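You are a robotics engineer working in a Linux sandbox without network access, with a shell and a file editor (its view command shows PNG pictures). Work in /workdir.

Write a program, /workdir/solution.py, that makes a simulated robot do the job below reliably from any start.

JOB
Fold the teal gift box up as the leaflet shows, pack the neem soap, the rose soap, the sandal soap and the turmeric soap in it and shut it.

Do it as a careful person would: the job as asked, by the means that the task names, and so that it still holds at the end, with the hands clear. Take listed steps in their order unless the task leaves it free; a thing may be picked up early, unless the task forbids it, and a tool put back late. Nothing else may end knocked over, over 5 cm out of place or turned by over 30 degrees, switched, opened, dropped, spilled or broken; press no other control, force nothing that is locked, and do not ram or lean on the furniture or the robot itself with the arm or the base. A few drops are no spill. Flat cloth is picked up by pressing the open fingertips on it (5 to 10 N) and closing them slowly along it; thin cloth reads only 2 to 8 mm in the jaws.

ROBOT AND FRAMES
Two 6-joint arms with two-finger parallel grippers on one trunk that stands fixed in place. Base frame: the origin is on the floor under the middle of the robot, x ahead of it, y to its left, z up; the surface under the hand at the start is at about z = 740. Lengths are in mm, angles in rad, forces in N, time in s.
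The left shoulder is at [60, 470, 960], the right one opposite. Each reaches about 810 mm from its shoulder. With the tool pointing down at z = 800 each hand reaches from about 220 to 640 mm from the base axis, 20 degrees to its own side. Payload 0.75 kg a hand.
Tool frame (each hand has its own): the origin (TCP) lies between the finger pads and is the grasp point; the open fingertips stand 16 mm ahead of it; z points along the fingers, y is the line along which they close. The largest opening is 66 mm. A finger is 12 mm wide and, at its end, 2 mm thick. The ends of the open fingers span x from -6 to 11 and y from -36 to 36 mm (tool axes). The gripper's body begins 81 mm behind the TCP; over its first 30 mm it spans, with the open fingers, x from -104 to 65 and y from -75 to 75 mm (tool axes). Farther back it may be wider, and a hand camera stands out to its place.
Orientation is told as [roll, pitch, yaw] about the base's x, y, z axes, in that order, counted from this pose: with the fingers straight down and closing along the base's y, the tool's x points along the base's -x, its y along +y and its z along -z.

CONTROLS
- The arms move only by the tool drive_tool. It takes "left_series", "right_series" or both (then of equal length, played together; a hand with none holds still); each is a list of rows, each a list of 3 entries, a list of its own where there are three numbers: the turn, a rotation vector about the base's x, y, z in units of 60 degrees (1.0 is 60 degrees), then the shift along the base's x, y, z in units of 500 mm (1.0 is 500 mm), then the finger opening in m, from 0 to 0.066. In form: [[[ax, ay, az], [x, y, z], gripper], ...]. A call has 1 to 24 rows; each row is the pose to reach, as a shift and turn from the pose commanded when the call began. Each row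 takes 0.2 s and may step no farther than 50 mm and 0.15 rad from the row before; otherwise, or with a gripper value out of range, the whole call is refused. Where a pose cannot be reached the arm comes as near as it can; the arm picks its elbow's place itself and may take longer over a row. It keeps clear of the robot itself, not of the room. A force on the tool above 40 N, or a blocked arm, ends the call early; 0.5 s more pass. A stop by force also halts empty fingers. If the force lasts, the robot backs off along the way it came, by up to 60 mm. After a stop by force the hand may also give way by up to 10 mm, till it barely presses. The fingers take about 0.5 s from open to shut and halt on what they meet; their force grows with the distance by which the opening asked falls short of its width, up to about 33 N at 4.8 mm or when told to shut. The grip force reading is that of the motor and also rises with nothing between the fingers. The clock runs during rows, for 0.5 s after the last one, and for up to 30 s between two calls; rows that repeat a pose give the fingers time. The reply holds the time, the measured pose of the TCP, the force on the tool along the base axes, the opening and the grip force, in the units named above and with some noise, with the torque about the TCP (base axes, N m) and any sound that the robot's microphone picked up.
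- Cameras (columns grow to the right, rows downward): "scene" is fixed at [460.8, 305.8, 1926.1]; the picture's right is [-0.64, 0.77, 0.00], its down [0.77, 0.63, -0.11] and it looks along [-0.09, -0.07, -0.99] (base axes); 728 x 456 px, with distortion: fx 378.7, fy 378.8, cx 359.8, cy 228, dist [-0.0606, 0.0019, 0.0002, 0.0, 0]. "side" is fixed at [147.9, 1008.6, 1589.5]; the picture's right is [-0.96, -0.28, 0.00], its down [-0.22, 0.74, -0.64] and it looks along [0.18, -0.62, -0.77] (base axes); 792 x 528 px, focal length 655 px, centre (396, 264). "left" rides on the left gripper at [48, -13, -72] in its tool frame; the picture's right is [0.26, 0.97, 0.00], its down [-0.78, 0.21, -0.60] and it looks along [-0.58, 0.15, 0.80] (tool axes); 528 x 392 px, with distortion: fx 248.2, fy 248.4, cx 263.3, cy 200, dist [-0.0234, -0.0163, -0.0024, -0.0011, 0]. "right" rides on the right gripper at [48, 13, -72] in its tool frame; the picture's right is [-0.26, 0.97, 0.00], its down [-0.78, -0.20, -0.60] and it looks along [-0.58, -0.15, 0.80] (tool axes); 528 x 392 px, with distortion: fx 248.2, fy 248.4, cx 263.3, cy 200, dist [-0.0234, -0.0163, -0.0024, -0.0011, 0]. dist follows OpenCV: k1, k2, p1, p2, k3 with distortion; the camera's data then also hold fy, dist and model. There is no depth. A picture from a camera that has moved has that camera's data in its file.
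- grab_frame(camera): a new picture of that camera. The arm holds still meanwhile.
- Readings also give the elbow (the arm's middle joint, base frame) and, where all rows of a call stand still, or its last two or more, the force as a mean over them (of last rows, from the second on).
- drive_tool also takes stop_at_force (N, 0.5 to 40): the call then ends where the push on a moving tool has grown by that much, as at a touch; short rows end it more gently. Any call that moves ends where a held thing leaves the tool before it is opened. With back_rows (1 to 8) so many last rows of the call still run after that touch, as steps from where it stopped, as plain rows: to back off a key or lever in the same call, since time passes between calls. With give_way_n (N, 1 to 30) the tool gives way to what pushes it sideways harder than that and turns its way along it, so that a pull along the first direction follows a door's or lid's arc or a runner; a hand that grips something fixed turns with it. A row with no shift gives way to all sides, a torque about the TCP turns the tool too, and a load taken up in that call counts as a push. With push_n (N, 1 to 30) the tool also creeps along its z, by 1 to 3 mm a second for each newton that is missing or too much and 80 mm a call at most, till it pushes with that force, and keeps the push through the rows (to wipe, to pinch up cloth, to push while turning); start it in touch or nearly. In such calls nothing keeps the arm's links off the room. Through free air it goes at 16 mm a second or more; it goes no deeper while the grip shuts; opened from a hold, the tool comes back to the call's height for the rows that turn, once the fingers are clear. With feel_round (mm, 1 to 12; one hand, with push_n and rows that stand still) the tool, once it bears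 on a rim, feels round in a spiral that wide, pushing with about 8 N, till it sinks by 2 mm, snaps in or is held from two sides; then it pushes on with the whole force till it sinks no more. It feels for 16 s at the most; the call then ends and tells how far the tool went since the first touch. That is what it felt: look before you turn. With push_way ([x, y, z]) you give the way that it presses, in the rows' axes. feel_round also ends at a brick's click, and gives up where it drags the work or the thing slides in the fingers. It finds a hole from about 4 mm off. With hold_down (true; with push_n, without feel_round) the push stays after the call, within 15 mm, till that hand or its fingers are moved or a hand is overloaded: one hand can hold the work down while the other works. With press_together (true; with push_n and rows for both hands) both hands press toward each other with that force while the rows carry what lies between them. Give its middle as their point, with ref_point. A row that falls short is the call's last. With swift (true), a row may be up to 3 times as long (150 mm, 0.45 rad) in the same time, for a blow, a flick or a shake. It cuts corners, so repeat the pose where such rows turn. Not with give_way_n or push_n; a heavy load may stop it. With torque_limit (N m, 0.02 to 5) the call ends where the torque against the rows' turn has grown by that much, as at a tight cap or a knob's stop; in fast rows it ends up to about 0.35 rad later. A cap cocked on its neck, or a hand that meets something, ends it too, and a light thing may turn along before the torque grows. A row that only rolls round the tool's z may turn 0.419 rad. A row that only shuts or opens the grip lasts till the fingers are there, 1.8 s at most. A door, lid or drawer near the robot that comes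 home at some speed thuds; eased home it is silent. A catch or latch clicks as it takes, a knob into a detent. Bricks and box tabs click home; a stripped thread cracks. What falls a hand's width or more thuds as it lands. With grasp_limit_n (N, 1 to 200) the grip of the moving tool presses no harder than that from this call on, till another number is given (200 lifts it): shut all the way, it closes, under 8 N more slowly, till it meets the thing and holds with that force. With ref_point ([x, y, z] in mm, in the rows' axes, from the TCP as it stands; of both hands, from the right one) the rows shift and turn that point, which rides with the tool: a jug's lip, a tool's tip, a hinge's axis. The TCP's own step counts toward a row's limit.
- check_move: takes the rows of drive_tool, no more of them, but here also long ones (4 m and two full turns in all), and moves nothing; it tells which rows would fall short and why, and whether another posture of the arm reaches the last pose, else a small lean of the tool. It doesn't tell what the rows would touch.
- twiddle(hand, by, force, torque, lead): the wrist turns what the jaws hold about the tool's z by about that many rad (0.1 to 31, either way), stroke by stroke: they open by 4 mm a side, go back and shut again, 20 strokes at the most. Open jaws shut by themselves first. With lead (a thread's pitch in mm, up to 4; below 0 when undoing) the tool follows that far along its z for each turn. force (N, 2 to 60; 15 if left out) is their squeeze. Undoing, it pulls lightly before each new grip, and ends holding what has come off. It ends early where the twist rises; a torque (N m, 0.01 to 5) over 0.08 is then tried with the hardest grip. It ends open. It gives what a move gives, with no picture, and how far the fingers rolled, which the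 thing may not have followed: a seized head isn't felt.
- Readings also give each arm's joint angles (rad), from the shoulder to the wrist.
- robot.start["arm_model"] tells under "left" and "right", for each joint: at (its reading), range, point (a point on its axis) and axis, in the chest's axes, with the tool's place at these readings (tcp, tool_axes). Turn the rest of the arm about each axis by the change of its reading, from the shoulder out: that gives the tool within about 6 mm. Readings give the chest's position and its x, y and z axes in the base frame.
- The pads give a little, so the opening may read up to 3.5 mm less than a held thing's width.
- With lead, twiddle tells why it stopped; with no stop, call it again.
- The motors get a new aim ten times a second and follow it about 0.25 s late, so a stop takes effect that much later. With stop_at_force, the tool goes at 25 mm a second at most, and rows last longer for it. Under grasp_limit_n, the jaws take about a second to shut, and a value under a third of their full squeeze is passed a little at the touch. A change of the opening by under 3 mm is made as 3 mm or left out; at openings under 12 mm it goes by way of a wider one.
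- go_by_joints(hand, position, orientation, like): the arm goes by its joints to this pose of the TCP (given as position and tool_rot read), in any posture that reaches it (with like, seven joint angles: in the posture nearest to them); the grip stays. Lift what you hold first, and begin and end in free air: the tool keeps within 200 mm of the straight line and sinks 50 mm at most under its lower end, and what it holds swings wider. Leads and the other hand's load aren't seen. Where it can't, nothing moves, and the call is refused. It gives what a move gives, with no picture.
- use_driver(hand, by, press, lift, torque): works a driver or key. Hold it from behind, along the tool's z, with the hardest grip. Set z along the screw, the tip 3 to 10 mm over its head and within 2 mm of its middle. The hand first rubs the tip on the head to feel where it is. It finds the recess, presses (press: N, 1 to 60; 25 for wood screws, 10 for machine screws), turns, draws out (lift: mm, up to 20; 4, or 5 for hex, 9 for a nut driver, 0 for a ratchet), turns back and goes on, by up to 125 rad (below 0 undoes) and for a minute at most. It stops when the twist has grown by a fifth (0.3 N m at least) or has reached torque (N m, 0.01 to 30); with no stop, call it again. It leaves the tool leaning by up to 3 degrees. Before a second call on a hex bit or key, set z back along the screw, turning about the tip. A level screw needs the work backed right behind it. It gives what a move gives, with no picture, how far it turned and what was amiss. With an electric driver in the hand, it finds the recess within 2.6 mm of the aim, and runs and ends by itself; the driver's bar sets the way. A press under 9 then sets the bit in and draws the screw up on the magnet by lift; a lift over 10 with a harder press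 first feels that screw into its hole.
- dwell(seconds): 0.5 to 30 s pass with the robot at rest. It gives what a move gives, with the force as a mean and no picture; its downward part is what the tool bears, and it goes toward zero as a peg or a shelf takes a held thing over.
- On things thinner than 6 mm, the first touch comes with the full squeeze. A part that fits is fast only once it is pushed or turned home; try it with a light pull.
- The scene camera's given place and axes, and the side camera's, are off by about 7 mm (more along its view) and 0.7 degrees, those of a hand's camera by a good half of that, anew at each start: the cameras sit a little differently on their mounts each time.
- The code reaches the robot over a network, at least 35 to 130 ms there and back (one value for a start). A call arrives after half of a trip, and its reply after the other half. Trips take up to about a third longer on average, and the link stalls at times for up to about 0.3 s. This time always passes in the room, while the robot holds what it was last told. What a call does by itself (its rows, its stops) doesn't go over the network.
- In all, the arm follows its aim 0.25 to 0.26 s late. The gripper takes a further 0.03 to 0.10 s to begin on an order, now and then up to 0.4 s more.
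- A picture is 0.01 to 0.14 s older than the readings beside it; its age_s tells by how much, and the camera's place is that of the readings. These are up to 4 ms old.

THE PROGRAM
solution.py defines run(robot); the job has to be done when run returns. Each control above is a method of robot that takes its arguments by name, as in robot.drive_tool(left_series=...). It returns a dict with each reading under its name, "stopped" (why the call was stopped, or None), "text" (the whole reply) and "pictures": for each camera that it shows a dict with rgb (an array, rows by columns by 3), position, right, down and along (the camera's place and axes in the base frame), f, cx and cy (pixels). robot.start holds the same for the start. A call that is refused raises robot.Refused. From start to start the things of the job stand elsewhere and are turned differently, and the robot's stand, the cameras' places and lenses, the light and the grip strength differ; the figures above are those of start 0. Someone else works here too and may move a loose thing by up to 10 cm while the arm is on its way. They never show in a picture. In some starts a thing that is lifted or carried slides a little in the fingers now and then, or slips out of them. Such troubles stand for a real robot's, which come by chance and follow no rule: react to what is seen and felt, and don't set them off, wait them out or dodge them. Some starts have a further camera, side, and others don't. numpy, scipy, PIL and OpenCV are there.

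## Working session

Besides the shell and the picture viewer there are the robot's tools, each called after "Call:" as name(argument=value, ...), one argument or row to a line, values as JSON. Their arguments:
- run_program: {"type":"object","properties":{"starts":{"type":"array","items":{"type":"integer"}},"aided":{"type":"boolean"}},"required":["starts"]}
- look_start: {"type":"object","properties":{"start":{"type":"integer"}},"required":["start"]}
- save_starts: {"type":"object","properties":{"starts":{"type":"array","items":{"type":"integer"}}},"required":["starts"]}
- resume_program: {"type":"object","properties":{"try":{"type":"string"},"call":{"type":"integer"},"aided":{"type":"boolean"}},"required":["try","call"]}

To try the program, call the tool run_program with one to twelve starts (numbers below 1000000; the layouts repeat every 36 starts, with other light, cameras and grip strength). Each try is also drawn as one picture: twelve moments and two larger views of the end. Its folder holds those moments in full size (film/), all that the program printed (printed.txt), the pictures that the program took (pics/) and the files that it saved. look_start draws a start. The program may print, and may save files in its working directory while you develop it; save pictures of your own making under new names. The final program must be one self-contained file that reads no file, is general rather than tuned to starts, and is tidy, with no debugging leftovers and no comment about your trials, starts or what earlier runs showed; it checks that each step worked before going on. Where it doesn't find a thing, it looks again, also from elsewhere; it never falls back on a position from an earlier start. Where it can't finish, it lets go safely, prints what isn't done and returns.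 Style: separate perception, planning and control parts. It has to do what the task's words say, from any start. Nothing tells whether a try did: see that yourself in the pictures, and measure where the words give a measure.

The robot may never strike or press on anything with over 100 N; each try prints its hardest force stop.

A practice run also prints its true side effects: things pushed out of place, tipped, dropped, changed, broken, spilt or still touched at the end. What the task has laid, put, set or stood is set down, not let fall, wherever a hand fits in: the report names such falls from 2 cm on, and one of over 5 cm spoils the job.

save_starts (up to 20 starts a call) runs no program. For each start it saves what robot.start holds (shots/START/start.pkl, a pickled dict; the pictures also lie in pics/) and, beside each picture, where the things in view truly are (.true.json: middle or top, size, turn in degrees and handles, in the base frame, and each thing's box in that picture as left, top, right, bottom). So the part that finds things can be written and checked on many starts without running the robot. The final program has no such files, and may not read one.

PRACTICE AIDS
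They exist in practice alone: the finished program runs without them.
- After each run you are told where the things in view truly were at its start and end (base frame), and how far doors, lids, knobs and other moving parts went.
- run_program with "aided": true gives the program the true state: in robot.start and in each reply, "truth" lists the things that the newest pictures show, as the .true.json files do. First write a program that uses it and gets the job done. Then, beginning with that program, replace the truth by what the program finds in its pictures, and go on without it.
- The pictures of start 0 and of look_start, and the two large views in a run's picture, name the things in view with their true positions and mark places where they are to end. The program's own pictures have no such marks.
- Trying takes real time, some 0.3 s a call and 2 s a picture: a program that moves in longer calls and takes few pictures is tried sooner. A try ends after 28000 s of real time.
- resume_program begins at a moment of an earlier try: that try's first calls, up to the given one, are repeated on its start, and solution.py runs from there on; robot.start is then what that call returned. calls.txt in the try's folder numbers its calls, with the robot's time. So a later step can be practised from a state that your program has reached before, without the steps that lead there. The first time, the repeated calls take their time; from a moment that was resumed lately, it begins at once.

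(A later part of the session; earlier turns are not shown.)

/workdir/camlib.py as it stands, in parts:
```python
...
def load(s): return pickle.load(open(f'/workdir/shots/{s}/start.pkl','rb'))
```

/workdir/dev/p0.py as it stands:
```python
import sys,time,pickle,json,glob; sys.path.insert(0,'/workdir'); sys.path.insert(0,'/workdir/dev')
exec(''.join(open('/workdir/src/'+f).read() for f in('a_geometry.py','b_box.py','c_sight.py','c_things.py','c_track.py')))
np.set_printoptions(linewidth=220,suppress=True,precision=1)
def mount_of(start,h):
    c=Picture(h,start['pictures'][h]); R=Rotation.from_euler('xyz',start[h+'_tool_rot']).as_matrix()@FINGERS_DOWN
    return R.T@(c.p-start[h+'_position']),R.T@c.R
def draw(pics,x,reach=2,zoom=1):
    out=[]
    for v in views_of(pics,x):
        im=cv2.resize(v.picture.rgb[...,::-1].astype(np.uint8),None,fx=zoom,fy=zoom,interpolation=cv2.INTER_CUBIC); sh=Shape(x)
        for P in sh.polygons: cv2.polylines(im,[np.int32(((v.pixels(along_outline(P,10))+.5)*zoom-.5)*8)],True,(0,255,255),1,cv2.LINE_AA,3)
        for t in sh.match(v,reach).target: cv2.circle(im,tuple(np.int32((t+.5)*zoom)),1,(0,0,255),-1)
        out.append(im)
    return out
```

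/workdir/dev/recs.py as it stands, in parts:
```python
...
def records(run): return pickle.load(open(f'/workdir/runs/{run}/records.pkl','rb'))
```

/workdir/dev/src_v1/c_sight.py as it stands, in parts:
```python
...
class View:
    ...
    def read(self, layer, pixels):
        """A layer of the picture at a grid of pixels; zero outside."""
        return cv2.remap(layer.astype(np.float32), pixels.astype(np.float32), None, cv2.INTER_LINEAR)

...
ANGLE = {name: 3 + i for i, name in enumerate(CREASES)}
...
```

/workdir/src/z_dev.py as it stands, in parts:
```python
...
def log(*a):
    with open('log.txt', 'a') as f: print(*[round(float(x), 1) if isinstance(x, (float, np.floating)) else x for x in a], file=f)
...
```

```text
truly, parts that move: teal gift box right side turns from 90 (shut) to 0 (open) degrees: 0 at the start, 0 to 144 on the way, 89.8 at the end; teal gift box right back ear turns from 90 (shut) to 0 (open) degrees: 0 at the start, -18 to 145.4 on the way, 80.8 at the end; teal gift box right front ear turns from 90 (shut) to 0 (open) degrees: -0 at the start, -17.7 to 147.8 on the way, 89.6 at the end; teal gift box front wall turns from 90 (shut) to 0 (open) degrees: -0 at the start, -3.5 to 90.5 on the way, 89.4 at the end; teal gift box back wall turns from 90 (shut) to 0 (open) degrees: -0 at the start, -2.7 to 53.7 on the way, 17.8 at the end; teal gift box wall top turns from 90 (shut) to 0 (open) degrees: -0 at the start, -0.1 to 105.3 on the way, 94.8 at the end; teal gift box inner wall turns from 90 (shut) to 0 (open) degrees: -0 at the start, -2.1 to 110.5 on the way, 84.3 at the end; teal gift box right lid wing turns from 90 (shut) to 0 (open) degrees: 0 at the start, 0 to 156.5 on the way, 93.6 at the end
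UNFINISHED shutting the lid the lid does not stay shut

start 135: the program ran to its end; ended at 1700 s after 808 calls; force stops 0; side effects: none; picture: runs/106_start135/film.png
truly, at the start (base frame, mm): teal gift box middle [310.0, 191.0, 741.0], turned -85.0 degrees; neem soap middle [394.0, -195.0, 754.0], turned 115.0 degrees; teal gift box inside top [312.0, 192.0, 743.0], turned -85.0 degrees; rose soap middle [472.0, -163.0, 754.0], turned 110.0 degrees; sandal soap middle [355.0, -98.0, 754.0], turned 108.0 degrees; turmeric soap middle [433.0, -67.0, 754.0], turned 114.0 degrees; teal gift box back wall middle [400.0, 200.0, 741.0], turned to -0.0 degrees (shut 90.0, open 0.0); teal gift box right back ear middle [412.0, 75.0, 741.0], turned to 0.0 degrees (shut 90.0, open 0.0); teal gift box right side middle [322.0, 66.0, 741.0], turned to 0.0 degrees (shut 90.0, open 0.0); teal gift box lid middle [486.0, 208.0, 741.0], turned to -0.0 degrees (shut 90.0, open 0.0); teal gift box right lid wing middle [499.0, 94.0, 741.0], turned to 0.0 degrees (shut 90.0, open 0.0); teal gift box front wall middle [220.0, 183.0, 741.0], turned to -0.0 degrees (shut 90.0, open 0.0); teal gift box left back ear middle [388.0, 325.0, 741.0], turned to 0.0 degrees (shut 90.0, open 0.0); teal gift box right front ear middle [230.0, 58.0, 741.0], turned to -0.0 degrees (shut 90.0, open 0.0); teal gift box left side middle [298.0, 317.0, 741.0], turned to 0.0 degrees (shut 90.0, open 0.0); teal gift box wall top middle [192.0, 180.0, 741.0], turned to -0.0 degrees (shut 90.0, open 0.0)
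truly, at the end (base frame, mm): teal gift box middle [339.0, 93.0, 741.0], turned 4.0 degrees; neem soap middle [297.0, 75.0, 753.0], turned -177.0 degrees; teal gift box inside top [339.0, 94.0, 743.0], turned 4.0 degrees; rose soap middle [382.0, 77.0, 753.0], turned 4.0 degrees; sandal soap middle [297.0, 125.0, 753.0], turned 4.0 degrees; turmeric soap middle [373.0, 130.0, 753.0], turned -175.0 degrees; guest soap tray middle [418.0, -138.0, 747.0], turned 21.0 degrees; teal gift box left back ear middle [261.0, 151.0, 766.0], turned to 89.5 degrees (shut 90.0, open 0.0); teal gift box back wall middle [335.0, 160.0, 766.0], turned to 89.0 degrees (shut 90.0, open 0.0); teal gift box lid middle [339.0, 98.0, 789.0], turned to 91.1 degrees (shut 90.0, open 0.0); teal gift box left lid wing middle [242.0, 90.0, 772.0], turned to 87.8 degrees (shut 90.0, open 0.0); teal gift box left side middle [238.0, 86.0, 766.0], turned to 89.9 degrees (shut 90.0, open 0.0); box leaflet middle [564.0, 615.0, 873.0], turned -91.0 degrees
truly, parts that move: teal gift box back wall turns from 90 (shut) to 0 (open) degrees: -0 at the start, -2.6 to 90.5 on the way, 89 at the end; teal gift box right back ear turns from 90 (shut) to 0 (open) degrees: 0 at the start, -27.9 to 147.4 on the way, 89.7 at the end; teal gift box right side turns from 90 (shut) to 0 (open) degrees: 0 at the start, 0 to 146.5 on the way, 89.6 at the end; teal gift box lid turns from 90 (shut) to 0 (open) degrees: -0 at the start, -0.1 to 91.1 on the way, 91.1 at the end; teal gift box right lid wing turns from 90 (shut) to 0 (open) degrees: 0 at the start, 0 to 157.6 on the way, 93.8 at the end; teal gift box front wall turns from 90 (shut) to 0 (open) degrees: -0 at the start, -2.5 to 90.6 on the way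, 89.4 at the end; teal gift box left back ear turns from 90 (shut) to 0 (open) degrees: 0 at the start, -19.3 to 151.9 on the way, 89.5 at the end; teal gift box right front ear turns from 90 (shut) to 0 (open) degrees: -0 at the start, -27.9 to 147.5 on the way, 89.6 at the end
DONE 808 1699.3

start 138: the program ran to its end; ended at 1807 s after 825 calls; force stops 0; side effects: none; picture: runs/106_start138/film.png
truly, at the start (base frame, mm): teal gift box middle [356.0, 162.0, 741.0], turned -76.0 degrees; neem soap middle [374.0, -131.0, 754.0], turned -42.0 degrees; teal gift box inside top [357.0, 162.0, 743.0], turned -76.0 degrees; rose soap middle [315.0, -191.0, 754.0], turned -47.0 degrees; sandal soap middle [448.0, -204.0, 754.0], turned -49.0 degrees; turmeric soap middle [389.0, -264.0, 754.0], turned -43.0 degrees; guest soap tray middle [381.0, -198.0, 747.0], turned -135.0 degrees; teal gift box front wall middle [267.0, 140.0, 741.0], turned to -0.0 degrees (shut 90.0, open 0.0); teal gift box wall top middle [241.0, 133.0, 741.0], turned to -0.0 degrees (shut 90.0, open 0.0); teal gift box right front ear middle [296.0, 18.0, 741.0], turned to -0.0 degrees (shut 90.0, open 0.0); teal gift box inner wall middle [215.0, 127.0, 741.0], turned to -0.0 degrees (shut 90.0, open 0.0); teal gift box right side middle [386.0, 39.0, 741.0], turned to 0.0 degrees (shut 90.0, open 0.0); teal gift box left front ear middle [236.0, 261.0, 741.0], turned to -0.0 degrees (shut 90.0, open 0.0); teal gift box back wall middle [444.0, 183.0, 741.0], turned to -0.0 degrees (shut 90.0, open 0.0); teal gift box right back ear middle [473.0, 61.0, 741.0], turned to 0.0 degrees (shut 90.0, open 0.0); teal gift box left side middle [326.0, 284.0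, 741.0], turned to 0.0 degrees (shut 90.0, open 0.0)
truly, at the end (base frame, mm): teal gift box middle [361.0, 40.0, 741.0], turned -1.0 degrees; neem soap middle [317.0, 20.0, 753.0], turned -2.0 degrees; teal gift box inside top [361.0, 42.0, 743.0], turned -1.0 degrees; rose soap middle [401.0, 20.0, 753.0], turned 178.0 degrees; sandal soap middle [317.0, 75.0, 753.0], turned 0.0 degrees; turmeric soap middle [401.0, 75.0, 753.0], turned 178.0 degrees; guest soap tray middle [375.0, -201.0, 747.0], turned -135.0 degrees; teal gift box right front ear middle [431.0, -25.0, 766.0], turned to 89.6 degrees (shut 90.0, open 0.0); teal gift box wall top middle [359.0, -23.0, 789.0], turned to 91.0 degrees (shut 90.0, open 0.0); teal gift box front wall middle [359.0, -27.0, 766.0], turned to 89.4 degrees (shut 90.0, open 0.0); teal gift box left back ear middle [287.0, 105.0, 766.0], turned to 89.4 degrees (shut 90.0, open 0.0); teal gift box inner wall middle [359.0, -20.0, 766.0], turned to 88.2 degrees (shut 90.0, open 0.0); teal gift box lid flap middle [359.0, -15.0, 770.0], turned to 86.9 degrees (shut 90.0, open 0.0); teal gift box back wall middle [362.0, 108.0, 766.0], turned to 87.4 degrees (shut 90.0, open 0.0)
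truly, parts that move: teal gift box front wall turns from 90 (shut) to 0 (open) degrees: -0 at the start, -1.1 to 90.6 on the way, 89.4 at the end; teal gift box wall top turns from 90 (shut) to 0 (open) degrees: -0 at the start, -0.1 to 111.4 on the way, 91 at the end; teal gift box right front ear turns from 90 (shut) to 0 (open) degrees: -0 at the start, -17.5 to 147.8 on the way, 89.6 at the end; teal gift box inner wall turns from 90 (shut) to 0 (open) degrees: -0 at the start, -1.9 to 111.2 on the way, 88.2 at the end; teal gift box right side turns from 90 (shut) to 0 (open) degrees: 0 at the start, 0 to 142.4 on the way, 89.9 at the end; teal gift box left front ear turns from 90 (shut) to 0 (open) degrees: -0 at the start, -27.9 to 151.7 on the way, 89.6 at the end; teal gift box back wall turns from 90 (shut) to 0 (open) degrees: -0 at the start, -1.4 to 90.5 on the way, 87.4 at the end; teal gift box right back ear turns from 90 (shut) to 0 (open) degrees: 0 at the start, -17.5 to 147.6 on the way, 89.8 at the end
DONE 825 1806.3

start 141: the program ran to its end; ended at 1711 s after 803 calls; force stops 0; side effects: none; picture: runs/106_start141/film.png
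truly, at the start (base frame, mm): teal gift box middle [409.0, 319.0, 741.0], turned -86.0 degrees; neem soap middle [429.0, -127.0, 754.0], turned -174.0 degrees; teal gift box inside top [411.0, 319.0, 743.0], turned -86.0 degrees; rose soap middle [425.0, -43.0, 754.0], turned -179.0 degrees; sandal soap middle [325.0, -132.0, 754.0], turned 179.0 degrees; turmeric soap middle [321.0, -48.0, 754.0], turned -175.0 degrees; teal gift box front wall middle [318.0, 313.0, 741.0], turned to -0.0 degrees (shut 90.0, open 0.0); teal gift box back wall middle [500.0, 325.0, 741.0], turned to -0.0 degrees (shut 90.0, open 0.0); teal gift box wall top middle [291.0, 312.0, 741.0], turned to -0.0 degrees (shut 90.0, open 0.0); teal gift box right side middle [417.0, 194.0, 741.0], turned to 0.0 degrees (shut 90.0, open 0.0); teal gift box left side middle [401.0, 445.0, 741.0], turned to 0.0 degrees (shut 90.0, open 0.0); teal gift box inner wall middle [264.0, 310.0, 741.0], turned to -0.0 degrees (shut 90.0, open 0.0); teal gift box right front ear middle [325.0, 188.0, 741.0], turned to -0.0 degrees (shut 90.0, open 0.0); teal gift box right back ear middle [507.0, 200.0, 741.0], turned to 0.0 degrees (shut 90.0, open 0.0); teal gift box left front ear middle [308.0, 438.0, 741.0], turned to -0.0 degrees (shut 90.0, open 0.0); teal gift box left back ear middle [491.0, 450.0, 741.0], turned to 0.0 degrees (shut 90.0, open 0.0)
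truly, at the end (base frame, mm): teal gift box middle [400.0, 111.0, 741.0], turned -3.0 degrees; neem soap middle [362.0, 90.0, 753.0], turned 178.0 degrees; teal gift box inside top [400.0, 113.0, 743.0], turned -3.0 degrees; rose soap middle [438.0, 90.0, 753.0], turned -3.0 degrees; sandal soap middle [362.0, 146.0, 753.0], turned -2.0 degrees; turmeric soap middle [439.0, 146.0, 753.0], turned -3.0 degrees; guest soap tray middle [371.0, -91.0, 747.0], turned 92.0 degrees; teal gift box left back ear middle [328.0, 178.0, 766.0], turned to 89.4 degrees (shut 90.0, open 0.0); teal gift box back wall middle [403.0, 179.0, 766.0], turned to 87.4 degrees (shut 90.0, open 0.0); teal gift box left lid wing middle [302.0, 120.0, 772.0], turned to 87.7 degrees (shut 90.0, open 0.0); teal gift box left side middle [298.0, 116.0, 766.0], turned to 89.4 degrees (shut 90.0, open 0.0); teal gift box lid middle [400.0, 118.0, 789.0], turned to 92.7 degrees (shut 90.0, open 0.0); teal gift box right back ear middle [478.0, 171.0, 766.0], turned to 89.4 degrees (shut 90.0, open 0.0)
truly, parts that move: teal gift box front wall turns from 90 (shut) to 0 (open) degrees: -0 at the start, -3.3 to 90.5 on the way, 89.4 at the end; teal gift box back wall turns from 90 (shut) to 0 (open) degrees: -0 at the start, -0.5 to 90.5 on the way, 87.4 at the end; teal gift box wall top turns from 90 (shut) to 0 (open) degrees: -0 at the start, -0.2 to 113.2 on the way, 91.7 at the end; teal gift box right side turns from 90 (shut) to 0 (open) degrees: 0 at the start, 0 to 144.2 on the way, 89.4 at the end; teal gift box left side turns from 90 (shut) to 0 (open) degrees: 0 at the start, 0 to 145.5 on the way, 89.4 at the end; teal gift box inner wall turns from 90 (shut) to 0 (open) degrees: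 -0 at the start, -4.9 to 107.8 on the way, 87.5 at the end; teal gift box right front ear turns from 90 (shut) to 0 (open) degrees: -0 at the start, -23.8 to 146.7 on the way, 89.6 at the end; teal gift box right back ear turns from 90 (shut) to 0 (open) degrees: 0 at the start, -23.7 to 149.8 on the way, 89.4 at the end
DONE 803 1710.6
```

```bash
cd /workdir; python3 dev/brief.py $(cd runs; ls -d 106_*) | sed 's/ | T.*| \(c \)\?p[0-9]*(\?[0-9]*)\? b.* ROLL/ .. ROLL/' | cut -c1-330; sed -n '/== creasing/,$p' runs/106_start134/log.txt | grep -vE 'touch|slack|widths| soap \[' | cut -c1-200
```

```text
106_start122 t1591  .. ROLL up click LOCK | p20 b73(71) b97(91) c p34(35) b54(53) p34(32) b54(52) | RAISE STAND | T S S S S | LID PRESS | P T | PRESS
106_start123 t1658  .. ROLL up click LOCK | p16 b48 b93(91) c p39(39) b52(51) p26(24) b43(42) | c RAISE STAND | T S S S S | LID PRESS | P T | PRESS
106_start127 t1674  .. ROLL up up click LOCK | c p33(32) b93(93) c p34(34) b55(53) p30(30) b44(43) | c RAISE STAND | S S S S [the soap has been moved] S | LID PRESS | T | PRESS
106_start129 t1746  .. ROLL click LOCK | c p24(25) b89(91) b105(94) c p28(29) b54(54) p11(8) p31(29) b55(52) | c RAISE STAND | T S S S S | LID PRESS | P T | PRESS
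106_start130 t1639  .. ROLL up up up click LOCK | p29(31) b92(90) c p32(32) b53(53) p34(32) b52(50) | RAISE STAND | T S S S S | LID PRESS | P T | PRESS
106_start131 t1571  .. ROLL up click LOCK | p2 p34(36) b93(93) c p33(32) b52(51) p32(32) b53(51) | RAISE STAND | T S S S S | LID PRESS | P T | PRESS
106_start132 t1825  .. ROLL up click LOCK | c p25(24) b88(88) b90(90) c c p34(33) b55(54) p6(6) p36(34) b54(53) | c RAISE STAND | T S S S S | LID PRESS | P T | PRESS
106_start133 t1652  .. ROLL up click LOCK | c p6(8) p26(26) b90(89) b98(94) c p23(25) b55(55) p5(3) p6(3) p18(16) b52(50) | RAISE STAND | S S S S | LID PRESS | T | PRESS
106_start134 t1972  .. ROLL up up click LOCK | p12 b12 p39 b94(93) c p33(32) b55(53) p33(31) b56(54) | c RAISE STAND | S S S S S [out of reach] | LID UNSOUND717 [the wings have not gone] LID [a wing has caught on] LID [a wing has caught on] LID [a wing has caught on] LID UNSOUND807 [the wings have not gone] LID UNSOUND832 [the w
106_start135 t1699  | T s | p-1(0) p29(30) b81(78) b86(84) c p29(30) b77(79) b85(87) | c E E | c p1(0) p19(21) b33(37) b51(57) c b42(52) b61(65) ROLL up up click LOCK | c p17(18) b41(41) c b93(94) c p25(25) b50(49) p32(31) b43(44) | c RAISE STAND | T S S S S | LID PRESS | P T | PRESS
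106_start138 t1806  .. ROLL up up click LOCK | c p23(22) b87(86) c b90(90) c p24(24) b54(52) p11(12) b46(45) | c RAISE STAND | S S S S | LID PRESS | P T | PRESS
106_start141 t1711  .. ROLL up click LOCK | p30 b92(92) c p10(12) p31(31) b55(53) p28(26) b55(52) | RAISE STAND | c T T S S S S [the soap has been moved] S [the soap has been moved] S | c LID PRESS | P T | PRESS
== creasing the wings and the flap
  prise left [200. -97.] 1
446 t913 look [339 -45  96] e [-1.3  1.9 -0.3] 436/2  fw=84(89) wt=67(90) rfe=84(90) rw=12 0.9s
  bend left [200. -97.] 1
459 t942 look [335 -43  96] e [-1.4  2.4 -0. ] 452/0  fw=84(89) wt=65(90) rfe=83(90) rw=12 1.0s
  prise left [200. -97.] 1
473 t968 look [336 -42  96] e [-1.7  2.4 -0.3] 424/2  fw=84(89) wt=70(90) lfe=84(90) rfe=83(90) rw=39 1.1s
  bend left [200. -97.] 1
488 t1001 look [332 -41  95] e [-2.3  2.1 -0. ] 384/0  fw=83(89) wt=71(90) lfe=84(90) rfe=83(90) rw=94(93) 1.4s
  carry [340. -10.  72.]
   pinch 1.9 26.1
501 t1030 look [339 -12  73] e [-1.3  2.3 -0.5] 424/2  fw=82(89) wt=73(90) lfe=84(90) rfe=83(90) 1.0s
  prise left [200.  97.] 1
517 t1062 look [342 -12  73] e [-0.9  2.5 -0.2] 427/2  fw=83(89) wt=72(90) lfe=84(90) lw=33(32) rfe=83(90) 1.2s
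  bend left [200.  97.] 1
532 t1093 look [344 -12  73] e [-0.9  1.6 -0.5] 467/2  fw=83(89) wt=71(90) lfe=84(90) lw=55(53) rfe=83(90) 1.0s
  prise left [238.  40.] 1
546 t1120 look [342 -13  73] e [-0.5  2.9 -0.2] 462/0  fw=82(89) wt=70(90) f=33(31) lfe=84(90) rfe=83(90) 1.0s
  bend left [238.  40.] 1
559 t1145 look [342 -14  73] e [-0.5  2.5 -0.5] 435/1  fw=83(89) wt=66(90) f=56(54) lfe=83(90) rfe=83(90) 1.2s
== folding the back wall up
  carry [360. -40.  95.]
   pinch 1.9 26.3
570 t1168 look [360 -40  95] e [-1.7  2.2 -0.4] 376/2  fw=83(89) wt=65(90) lfe=83(90) rfe=82(90) 1.1s
  raise_lid
   pinch 2.2 26.5
593 t1216 look [360 -42  95] e [-3.   1.8 -0.1] 320/1  fw=84(89) wt=67(87) iw=86(92) bw=17 l=18(21) f=48(48) lfe=83(90) rfe=82(90) 1.7s
  stand_lid_up
612 t1261 look [358 -43  95] e [-3.6  1.2  0.1] 267/4  wt=68(87) iw=86(92) bw=34 l=18(40) f=84(54) lfe=84(90) lw=51(53) rfe=81(90) rw=108 1.6s
== packing the soaps
  tray [ 375. -340.   92.] [3. 6. 1.]
  carry_soap neem soap
   pinch 39.4 12.4
628 t1290 look [358 -43  95] e [-3.4  2.1  0.1] 268/3  fw=84(89) wt=68(87) iw=86(92) l=18(40) f=84(54) lfe=84(90) rfe=81(90) 0.9s
  carry_soap rose soap
   pinch 39.4 12.4
645 t1326 look [358 -43  95] e [-3.6  2.2  0.1] 247/1  fw=84(89) wt=67(87) iw=86(92) l=18(40) f=84(54) lfe=84(90) rfe=81(90) 1.4s
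  carry_soap sandal soap
   pinch 39.4 12.0
661 t1356 look [358 -43  95] e [-3.8  2.2 -0. ] 262/2  fw=83(89) wt=70(87) iw=86(92) l=18(40) f=84(54) lfe=84(90) rfe=81(90) 1.2s
  carry_soap turmeric soap
   pinch 39.4 12.7
678 t1392 look [358 -43  95] e [-3.6  2.  -0. ] 279/4  fw=83(89) wt=70(87) iw=86(92) l=18(40) f=84(54) lfe=84(90) rfe=81(90) 1.0s
  carry_soap turmeric soap
   blocked in carry_soap out of reach
  free_hands
683 t1401 look [358 -42  95] e [-3.6  2.4 -0.1] 271/2  fw=83(89) wt=72(87) iw=86(92) l=18(40) f=84(54) lfe=84(90) rfe=81(90) 1.1s
== shutting the lid
  close_lid
717 t1497 look [334  -8  66] e [-27.5  37.1 -29.5] 32/172 UNSOUND fw=90(89) wt=72(87) iw=86(92) bw=91(54) l=62(99) f=51(54) lfe=84(90) lbe=81(87) lw=90(8) rfe=67 rw=-5 7.6s
   blocked in close_lid the wings have not gone in
  free_hands
722 t1510 look [360 -42  95] e [-2.3  3.4 -0.3] 218/9  fw=83(89) wt=72(87) iw=86(92) bw=27 l=58(58) f=40(54) lfe=84(90) lw=15(8) rfe=81(90) rw=94 3.3s
  close_lid
   blocked in close_lid a wing has caught on a side
  free_hands
744 t1563 look [356 -47 103] e [-2.1  2.3 -0.3] 246/2  fw=84(89) wt=72(89) bw=31 l=59(60) f=42(43) lfe=84(90) lw=11 rfe=81(90) rw=94 4.6s
  close_lid
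   blocked in close_lid a wing has caught on a side
  free_hands
765 t1612 look [357 -47 103] e [-1.9  2.1 -0.1] 231/3  fw=84(89) wt=72(89) bw=29 l=64(60) f=45(43) lfe=84(90) lw=17 rfe=81(90) rw=100 3.3s
  close_lid
   blocked in close_lid a wing has caught on a side
  free_hands
788 t1665 look [372 -54 101] e [-1.5  2.7 -0.2] 261/11  fw=84(89) wt=72(93) bw=27 l=50(59) f=54(43) lfe=84(90) lw=25 rfe=81(90) rw=94 3.3s
  close_lid
807 t1711 look [366 -49 112] e [-20.3  15.9  15.1] 42/215 UNSOUND fw=84(89) wt=72(94) bw=98(52) l=59(100) f=48(43) lfe=84(90) lbe=81(88) lw=90(30) rs=142 rw=30 6.3s
   blocked in close_lid the wings have not gone in
  free_hands
812 t1723 look [384 -63  97] e [-1.9  2.  -0.6] 222/3  fw=84(89) wt=72(94) bw=33 l=52 f=43(47) lfe=84(90) lw=33 rfe=81(90) rw=94(94) 3.4s
  close_lid
832 t1770 look [378 -74 -86] e [-18.1   0.9 179.1] 54/286 UNSOUND fw=83(89) wt=72(95) bw=86(51) l=61(101) f=50(47) lfe=84(90) lbe=81(88) lw=90(22) rw=90(143) 6.2s
   blocked in close_lid the wings have not gone in
  free_hands
837 t1782 look [394 -72  94] e [-1.7  2.3 -0.2] 249/2  fw=83(89) wt=72(95) bw=31 l=56 f=41(48) lfe=84(90) lw=26 rfe=82(90) rw=97(94) 2.9s
  close_lid
   blocked in close_lid a wing has caught on a side
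  free_hands
860 t1834 look [411 -87  93] e [-1.6  2.  -0.2] 270/1  fw=84(89) wt=72(95) bw=21 l=56 f=49(48) lfe=84(90) lw=36 rfe=82(90) rbe=75(81) rw=97 3.2s
  carry [400. -40.  95.]
   pinch 1.9 26.2
873 t1866 look [396 -42  94] e [-1.5  2.3 -0.6] 240/0  fw=84(89) wt=72(95) lfe=84(90) rfe=82(90) 1.1s
  close_lid
   blocked in close_lid a wing has caught on a side
  free_hands
896 t1917 look [408 -54  91] e [-1.1  2.  -0.2] 261/0  fw=83(89) wt=71(95) bw=20 l=57 f=51(48) lfe=84(90) lw=36(34) rfe=82(90) rw=98 4.2s
  close_lid
   blocked in close_lid a wing has caught on a side
  free_hands
919 t1972 look [418 -65  90] e [-1.5  1.4  0. ] 270/3  fw=84(89) wt=71(95) bw=18 l=56 f=55(48) lfe=84(90) lw=37 rfe=82(90) rbe=75(81) rw=98 2.2s
UNFINISHED the lid does not stay shut
```

View /workdir/runs/106_start134/film.png

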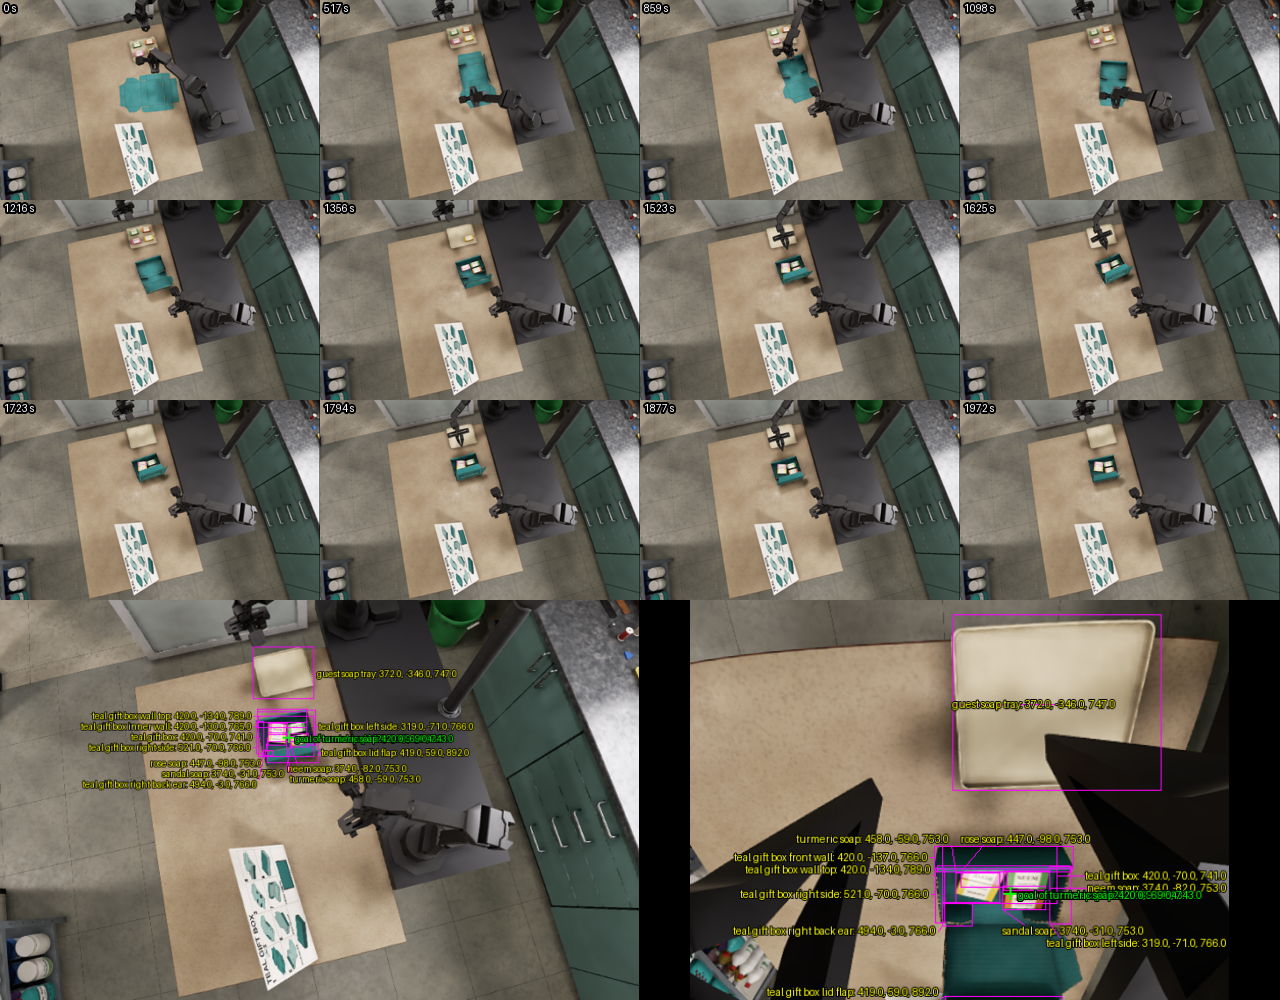

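```bash
cd /workdir && cat > dev/ears.py <<'EOF'
exec(open('/workdir/dev/p0.py').read())
import os
rows=[]
for run in [os.path.basename(p) for p in sorted(glob.glob('/workdir/runs/10[356]_start*')+glob.glob('/workdir/runs/09[356]_start*'))]:
    try: mounts,R=pickle.load(open(f'/workdir/runs/{run}/records.pkl','rb'))
    except Exception: continue
    A=lambda r,n:r['true'][ANGLE[n]]
    k=[i for i,r in enumerate(R) if r['guesses'] and r['guesses'][0].get('back wall')==28]
    if not k: continue
    k=k[0]
    def last(n,lo,hi,step):
        for r in R[lo:hi][::step]:
            if not np.isnan(A(r,n)): return A(r,n)
        return np.nan
    e=[i for i,r in enumerate(R) if r['guesses'] and any('back ear' in g for g in r['guesses'][0])]
    first={n:[(r['after'][ANGLE[n]],A(r,n)) for r in R[:k] if r['guesses'] and n in r['guesses'][0] and r['guesses'][0][n]>70] for n in('left back ear','right back ear')}
    rows.append((run,last('left back ear',e[-1],k,-1),last('right back ear',e[-1],k,-1),last('left side',e[-1],k,-1),last('right side',e[-1],k,-1),A(R[k],'lid'),R[k]['after'][ANGLE['lid']],R[k]['after'][ANGLE['back wall']],R[k-1]['after'][ANGLE['left back ear']],R[k-1]['after'][ANGLE['right back ear']],first['left back ear'][-1:],first['right back ear'][-1:]))
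for r in sorted(rows,key=lambda r:np.nanmin([r[1],r[2],99])): print(r[0],'lbe %.0f rbe %.0f ls %.0f rs %.0f | lid %.0f (seen %.0f, bw %.0f) | seen ears %.0f %.0f |'%r[1:10],np.round(r[10]).ravel(),np.round(r[11]).ravel())
EOF
python3 dev/ears.py 2>&1 | cut -c1-170; grep -h 'back ear turns' runs/106_start134/*.txt | head -2; sed -n '/== folding the ears/,/== locking/p' runs/106_start134/log.txt | cut -c1-170
```

```text
106_start134 lbe 86 rbe 78 ls 89 rs 89 | lid 21 (seen 18, bw 17) | seen ears 81 75 | [80. 86.] []
105_start128 lbe 86 rbe 79 ls 83 rs 89 | lid 13 (seen 24, bw 19) | seen ears 85 76 | [84. 87.] []
106_start129 lbe 86 rbe 79 ls 89 rs 89 | lid 12 (seen 15, bw 23) | seen ears 82 78 | [82. 86.] []
096_start21 lbe 86 rbe 79 ls 90 rs 90 | lid 11 (seen 6, bw 31) | seen ears 84 77 | [83. 86.] [77. 79.]
106_start131 lbe 86 rbe 80 ls 87 rs 89 | lid 10 (seen 21, bw 20) | seen ears 85 77 | [82. 86.] []
096_start3 lbe 86 rbe 84 ls 88 rs 90 | lid 0 (seen 2, bw 30) | seen ears 88 83 | [86. 87.] [83. 84.]
103_start43 lbe 85 rbe 84 ls 91 rs 91 | lid 0 (seen 4, bw 28) | seen ears 84 81 | [83. 86.] [82. 85.]
106_start135 lbe 86 rbe 84 ls 91 rs 90 | lid 0 (seen 2, bw 30) | seen ears 82 85 | [82. 86.] [85. 84.]
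096_start23 lbe 84 rbe 84 ls 88 rs 89 | lid 0 (seen 11, bw 23) | seen ears 82 82 | [82. 85.] [81. 84.]
105_start126 lbe 86 rbe 84 ls 90 rs 91 | lid 0 (seen 2, bw 30) | seen ears 82 82 | [82. 86.] [83. 84.]
106_start127 lbe 86 rbe 84 ls 90 rs 90 | lid 0 (seen 2, bw 29) | seen ears 82 80 | [82. 86.] [80. 84.]
093_start8 lbe 85 rbe 84 ls 89 rs 89 | lid 0 (seen 19, bw 18) | seen ears 78 83 | [78. 86.] [82. 85.]
103_start31 lbe 84 rbe 84 ls 90 rs 90 | lid 0 (seen 3, bw 29) | seen ears 81 83 | [78. 84.] [80. 84.]
103_start54 lbe 84 rbe 84 ls 90 rs 90 | lid 0 (seen 5, bw 28) | seen ears 77 86 | [76. 85.] [86. 85.]
096_start14 lbe 87 rbe 84 ls 89 rs 89 | lid 0 (seen 7, bw 26) | seen ears 83 82 | [82. 87.] [80. 84.]
103_start35 lbe 86 rbe 84 ls 89 rs 89 | lid 0 (seen 16, bw 19) | seen ears 81 84 | [80. 87.] [85. 85.]
103_start55 lbe 86 rbe 84 ls 85 rs 89 | lid 0 (seen 0, bw 31) | seen ears 83 82 | [83. 86.] [82. 85.]
093_start12 lbe 86 rbe 84 ls 86 rs 89 | lid 0 (seen 6, bw 26) | seen ears 85 84 | [84. 86.] [84. 84.]
096_start24 lbe 86 rbe 84 ls 86 rs 90 | lid 0 (seen 7, bw 26) | seen ears 84 82 | [83. 86.] [82. 84.]
103_start28 lbe 86 rbe 84 ls 89 rs 89 | lid 0 (seen 4, bw 29) | seen ears 85 86 | [80. 86.] [86. 85.]
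103_start32 lbe 89 rbe 84 ls 83 rs 90 | lid 0 (seen 4, bw 28) | seen ears 81 82 | [74. 90.] [82. 85.]
103_start61 lbe 86 rbe 84 ls 90 rs 90 | lid 0 (seen 11, bw 23) | seen ears 78 87 | [76. 87.] [87. 85.]
105_start124 lbe 86 rbe 84 ls 91 rs 91 | lid 0 (seen 2, bw 29) | seen ears 86 86 | [86. 86.] [86. 85.]
103_start29 lbe 86 rbe 84 ls 90 rs 90 | lid 0 (seen 4, bw 28) | seen ears 81 83 | [79. 87.] [82. 85.]
103_start34 lbe 84 rbe 84 ls 88 rs 89 | lid 0 (seen 2, bw 30) | seen ears 84 83 | [83. 85.] [82. 85.]
103_start47 lbe 86 rbe 84 ls 88 rs 89 | lid 0 (seen 9, bw 25) | seen ears 82 81 | [81. 86.] [82. 85.]
093_start13 lbe 86 rbe 84 ls 90 rs 90 | lid 0 (seen 12, bw 23) | seen ears 85 82 | [84. 86.] [82. 85.]
096_start20 lbe 86 rbe 84 ls 89 rs 89 | lid 0 (seen 2, bw 29) | seen ears 81 83 | [80. 86.] [83. 85.]
096_start26 lbe 86 rbe 85 ls 90 rs 91 | lid 0 (seen 1, bw 30) | seen ears 80 82 | [76. 86.] [82. 85.]
106_start138 lbe 86 rbe 85 ls 90 rs 90 | lid 0 (seen 3, bw 29) | seen ears 86 86 | [84. 86.] [86. 85.]
096_start25 lbe 86 rbe 85 ls 89 rs 89 | lid 0 (seen 4, bw 28) | seen ears 86 84 | [77. 86.] [85. 85.]
096_start5 lbe 86 rbe 85 ls 90 rs 90 | lid 0 (seen 4, bw 29) | seen ears 84 82 | [82. 86.] [82. 85.]
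096_start9 lbe 86 rbe 85 ls 90 rs 90 | lid 0 (seen 4, bw 28) | seen ears 84 82 | [83. 86.] [82. 85.]
105_start121 lbe 86 rbe 85 ls 88 rs 90 | lid 0 (seen 3, bw 29) | seen ears 81 85 | [80. 86.] [84. 86.]
103_start46 lbe 85 rbe 85 ls 90 rs 90 | lid 0 (seen 4, bw 28) | seen ears 89 89 | [87. 85.] [89. 86.]
106_start132 lbe 86 rbe 85 ls 89 rs 89 | lid 0 (seen 3, bw 29) | seen ears 83 82 | [82. 87.] [80. 85.]
106_start133 lbe 89 rbe 85 ls 90 rs 91 | lid 0 (seen 3, bw 28) | seen ears 92 83 | [86. 89.] [82. 85.]
093_start11 lbe 86 rbe 85 ls 90 rs 90 | lid 0 (seen 11, bw 23) | seen ears 80 83 | [78. 87.] [83. 86.]
093_start15 lbe 86 rbe 85 ls 90 rs 90 | lid 0 (seen 4, bw 28) | seen ears 85 86 | [84. 86.] [86. 86.]
106_start122 lbe 86 rbe 85 ls 84 rs 90 | lid 0 (seen 17, bw 18) | seen ears 81 83 | [80. 86.] [83. 86.]
093_start1 lbe 86 rbe 85 ls 90 rs 90 | lid 0 (seen 7, bw 26) | seen ears 86 84 | [85. 86.] [84. 86.]
093_start17 lbe 86 rbe 85 ls 90 rs 90 | lid 0 (seen 4, bw 29) | seen ears 80 83 | [80. 86.] [82. 86.]
093_start6 lbe 86 rbe 85 ls 90 rs 90 | lid 0 (seen 3, bw 29) | seen ears 86 91 | [78. 87.] [89. 86.]
106_start123 lbe 86 rbe 85 ls 86 rs 89 | lid 0 (seen 4, bw 28) | seen ears 84 82 | [83. 87.] [81. 86.]
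093_start4 lbe 86 rbe 85 ls 89 rs 89 | lid 0 (seen 9, bw 24) | seen ears 87 82 | [85. 86.] [82. 86.]
105_start120 lbe 86 rbe 85 ls 89 rs 89 | lid 0 (seen 13, bw 22) | seen ears 82 86 | [74. 86.] [86. 86.]
106_start141 lbe 86 rbe 85 ls 86 rs 89 | lid 0 (seen 1, bw 29) | seen ears 84 84 | [84. 86.] [84. 86.]
096_start18 lbe 86 rbe 86 ls 89 rs 90 | lid 0 (seen 2, bw 29) | seen ears 83 83 | [82. 86.] [84. 86.]
096_start27 lbe 86 rbe 86 ls 85 rs 90 | lid 0 (seen 2, bw 30) | seen ears 81 84 | [80. 86.] [84. 86.]
106_start130 lbe 87 rbe 86 ls 90 rs 89 | lid 0 (seen 6, bw 28) | seen ears 82 84 | [82. 87.] [83. 86.]
093_start2 lbe 87 rbe 86 ls 90 rs 91 | lid 0 (seen 4, bw 28) | seen ears 75 85 | [75. 87.] [84. 86.]
105_start125 lbe 86 rbe 86 ls 90 rs 90 | lid 0 (seen 2, bw 31) | seen ears 85 85 | [84. 86.] [85. 87.]
== folding the ears in
  carry [350. -10.  90.]
   pinch 1.9 25.7
234 t481 look [350  -9  89] e [-1.1  1.7 -0.4] 356/4  0.8s
  turn_ears
   touch left -0.1 err [-0.6, 1.0, 0.5]
   pinch 2.2 13.6
251 t517 look [349 -10  88] e [-1.   0.6 -0.5] 172/0  rs=85(86) rfe=84(85) 0.8s
   pinch 2.2 13.5
265 t551 look [349 -11  89] e [-1.3  0.8 -0. ] 202/0  ls=85(85) lfe=86 0.6s
  turn_ears
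   touch right 0.6 err [2.7, -1.6, 0.5]
   pinch 2.2 13.3
   stop 278 stopped in row 21 (left hand): the force on the tool passed  holder F [-5 -3 21] -> [-1  0  2]
  !! 278 ['l'] stopped in row 21 (left hand): the force on the tool passed its limit  [] [ 11 -13   0]
   again 279 ['r2'] [-5 -2 16]
   blocked in turn_ears stopped in row 21 (left hand): the force on the to
  free_hands
287 t597 look [348 -17  88] e [-1.   1.9 -0.2] 358/3  lbe=-9 rs=73(74) rbe=75 0.9s
  turn_ears
   touch right 0.6 err [2.6, 0.2, 0.5]
   pinch 2.2 13.3
305 t636 look [349 -16  88] e [-0.9  1.3 -0.3] 271/1  ls=84(85) lbe=80(86) 0.9s
== locking the front wall
```

```bash
cd /workdir; cat > /tmp/t5.py <<'EOF'
import glob,os,re
rows=[]
for p in sorted(glob.glob('/workdir/runs/10[356]_start*')+glob.glob('/workdir/runs/09[356]_start*')):
    try: L=open(p+'/log.txt').read().split('== folding the ears')[1].split('== lock')[0].split('\n')
    except Exception: continue
    pose=None; out=[]
    for i,l in enumerate(L):
        m=re.search(r'look \[([^\]]*)\] e \[([^\]]*)\]',l)
        if m: pose,err=m.groups()
        if 'touch right' in l and not out: out=[pose,err,l.split('err')[1]]; pin=L[i+1].split()[1:]
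        if '!!' in l: out.append('STOP '+re.sub(r'stopped in |: the force.*limit|\[\]','',l[5:])[:60])
    if out: rows.append((tuple(map(int,out[0].split())),os.path.basename(p),out[1],pin,out[3:]))
for r in sorted(rows,key=lambda r:(r[0][1])): print(*r)
EOF
python3 /tmp/t5.py | cut -c1-170; grep -h -c 'force on the tool' runs/10[356]_*/log.txt | tr '\n' ' '; grep -h 'blocked in.*stopped' runs/10[356]_*/log.txt | awk '{print $3}' | sort | uniq -c
```

```text
0 1 2 0 1 1 0 0 0 1 0 0 0 1 0 0 0 4 0 0 0 2 0 2 0 0 2 0 0 0       3 bend
      1 lock_front
      2 prise
      1 roll_front
      1 slide_tray
      4 turn_earsTraceback (most recent call last):
  File "/tmp/t5.py", line 12, in <module>
    if out: rows.append((tuple(map(int,out[0].split())),os.path.basename(p),out[1],pin,out[3:]))
                         ~~~~~^^^^^^^^^^^^^^^^^^^^^^^^^
ValueError: invalid literal for int() with base 10: 'STOP'
```

```bash
cd /workdir && sed -i "s/if '!!' in l: out.append/if '!!' in l and out: out.append/" /tmp/t5.py && python3 /tmp/t5.py | cut -c1-170
```

```text
(349, -11, 89) 106_start134 -1.3  0.8 -0.  ['2.2', '13.3'] ["STOP 278 ['l'] row 21 (left hand)   [ 11 -13   0]"]
(349, -6, 89) 106_start130 -1.8 -1.4  0.  ['2.1', '15.2'] []
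(351, -5, 89) 103_start46 -0.6 -0.6  0.  ['2.3', '14.7'] []
(349, -5, 89) 105_start128 -1.5 -1.2 -0.2 ['2.2', '14.3'] ["STOP 333 ['l'] row 24 (left hand)   [-12  15  -1]"]
(348, -5, 88) 106_start135 -1.7 -1.2 -0.6 ['2.2', '13.8'] []
(351, -4, 89) 096_start25 -0.3 -1.5  0.2 ['2.3', '13.7'] []
(351, -4, 89) 103_start43 -0.8 -0.5  0.  ['2.2', '13.9'] []
(353, -4, 90) 105_start126 -1.7  0.1 -0.  ['2.2', '14.0'] []
(351, -4, 89) 106_start123 -0.9 -0.1 -0.3 ['2.3', '14.6'] []
(351, -3, 89) 093_start12 -1.1 -1.6  0.1 ['2.2', '13.1'] []
(351, -3, 89) 093_start4 -1.9 -0.3 -0.  ['2.6', '12.9'] []
(350, -3, 89) 106_start133 -2.2 -1.3 -0.1 ['2.2', '14.2'] []
(351, -2, 89) 096_start14 -2.3 -0.  -0.2 ['2.3', '14.0'] []
(350, -2, 89) 096_start20 -2.  -1.  -0.1 ['2.2', '18.6'] []
(360, -2, 89) 096_start9 -1.9 -0.7 -0.1 ['2.3', '14.1'] []
(350, -2, 89) 106_start122 -1.5  1.3 -0.1 ['2.4', '14.5'] []
(361, -1, 90) 093_start17 -2.3 -0.8 -0.2 ['2.1', '18.1'] []
(349, -1, 89) 093_start2 -1.9  0.6  0.1 ['2.2', '14.1'] []
(358, -1, 89) 096_start21 -1.1 -0.9  0.  ['2.2', '13.6'] ['STOP 273  stopped (left hand) at 40 N (t ']
(349, -1, 89) 103_start28 -2.  -1.3  0.1 ['2.2', '14.9'] []
(360, -1, 89) 103_start29 -0.5 -0.1  0.4 ['2.3', '13.1'] []
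(353, -1, 89) 103_start32 -0.9  1.  -0.2 ['2.2', '14.4'] []
(360, -1, 90) 103_start47 -1.9  1.3 -0.4 ['2.2', '15.4'] []
(351, -1, 89) 106_start132 -2.6 -0.1 -0.2 ['2.1', '14.6'] []
(361, -1, 89) 106_start141 -0.6  0.4  0.1 ['2.1', '13.6'] []
(351, 0, 90) 093_start6 -1.7  2.3 -0.2 ['2.0', '16.1'] []
(349, 0, 90) 096_start24 -1.3  0.8  0.2 ['2.3', '14.5'] []
(346, 0, 88) 096_start27 -1.  -0.6  0.5 ['2.3', '14.6'] []
(361, 0, 90) 103_start35 -1.3 -0.8 -0.1 ['2.2', '14.7'] []
(349, 0, 89) 105_start120 -0.7 -1.1 -0.  ['2.1', '13.6'] []
(363, 0, 89) 105_start125 -1.5  0.8  0.2 ['2.6', '16.2'] []
(359, 0, 89) 106_start129 -1.7 -0.1  0.2 ['2.2', '13.7'] ["STOP 289 ['l'] row 20 (left hand)   [ 22 -24   2]"]
(359, 0, 89) 106_start131 -2.9 -0.9 -0.1 ['2.1', '15.7'] ["STOP 288 ['l'] row 21 (left hand)   [ 6 -6  2]"]
(362, 0, 89) 106_start138 -0.1 -0.9 -0.1 ['2.2', '14.7'] []
(349, 1, 89) 103_start61 -1.1  1.5 -0.4 ['2.2', '13.1'] []
(352, 1, 89) 106_start127 -0.5  0.3 -0.2 ['2.2', '13.5'] []
(348, 2, 90) 093_start11 -1.4  0.5 -0.4 ['2.2', '14.5'] []
(348, 2, 89) 096_start26 -3.2  1.7 -0.4 ['2.2', '14.8'] []
(352, 2, 89) 103_start55 -0.1  0.3  0.1 ['2.2', '14.1'] []
(349, 4, 90) 093_start1 -0.8 -0.3  0.2 ['2.3', '15.0'] []
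(353, 7, 84) 093_start13 -1.5  1.   0.  ['2.2', '15.6'] []
(389, 9, 104) 103_start31 -1.9  0.3  0.1 ['2.3', '14.1'] []
(390, 10, 104) 103_start34 -1.7  1.4 -0.3 ['2.1', '13.9'] []
(389, 12, 104) 096_start23 -2.6  1.8  0.  ['2.2', '13.9'] []
(390, 12, 104) 103_start54 -2.2  1.5  0.  ['2.3', '14.2'] []
(350, 17, 84) 096_start3 -1.9  1.6 -0.1 ['2.0', '14.1'] []
(361, 19, 89) 093_start15 -1.1  0.4 -0.2 ['2.2', '13.8'] []
(361, 19, 89) 093_start8 -1.2  1.7 -0.3 ['2.3', '13.9'] []
(358, 19, 89) 096_start18 -2.7  1.6 -0.3 ['2.2', '13.0'] []
(359, 19, 89) 105_start121 -1.6  0.6  0.2 ['2.2', '14.0'] []
(360, 19, 89) 105_start124 -1.1  0.8 -0.2 ['2.2', '12.8'] []
(361, 29, 85) 096_start5 -2.1  0.6  0.1 ['2.2', '13.9'] []
```

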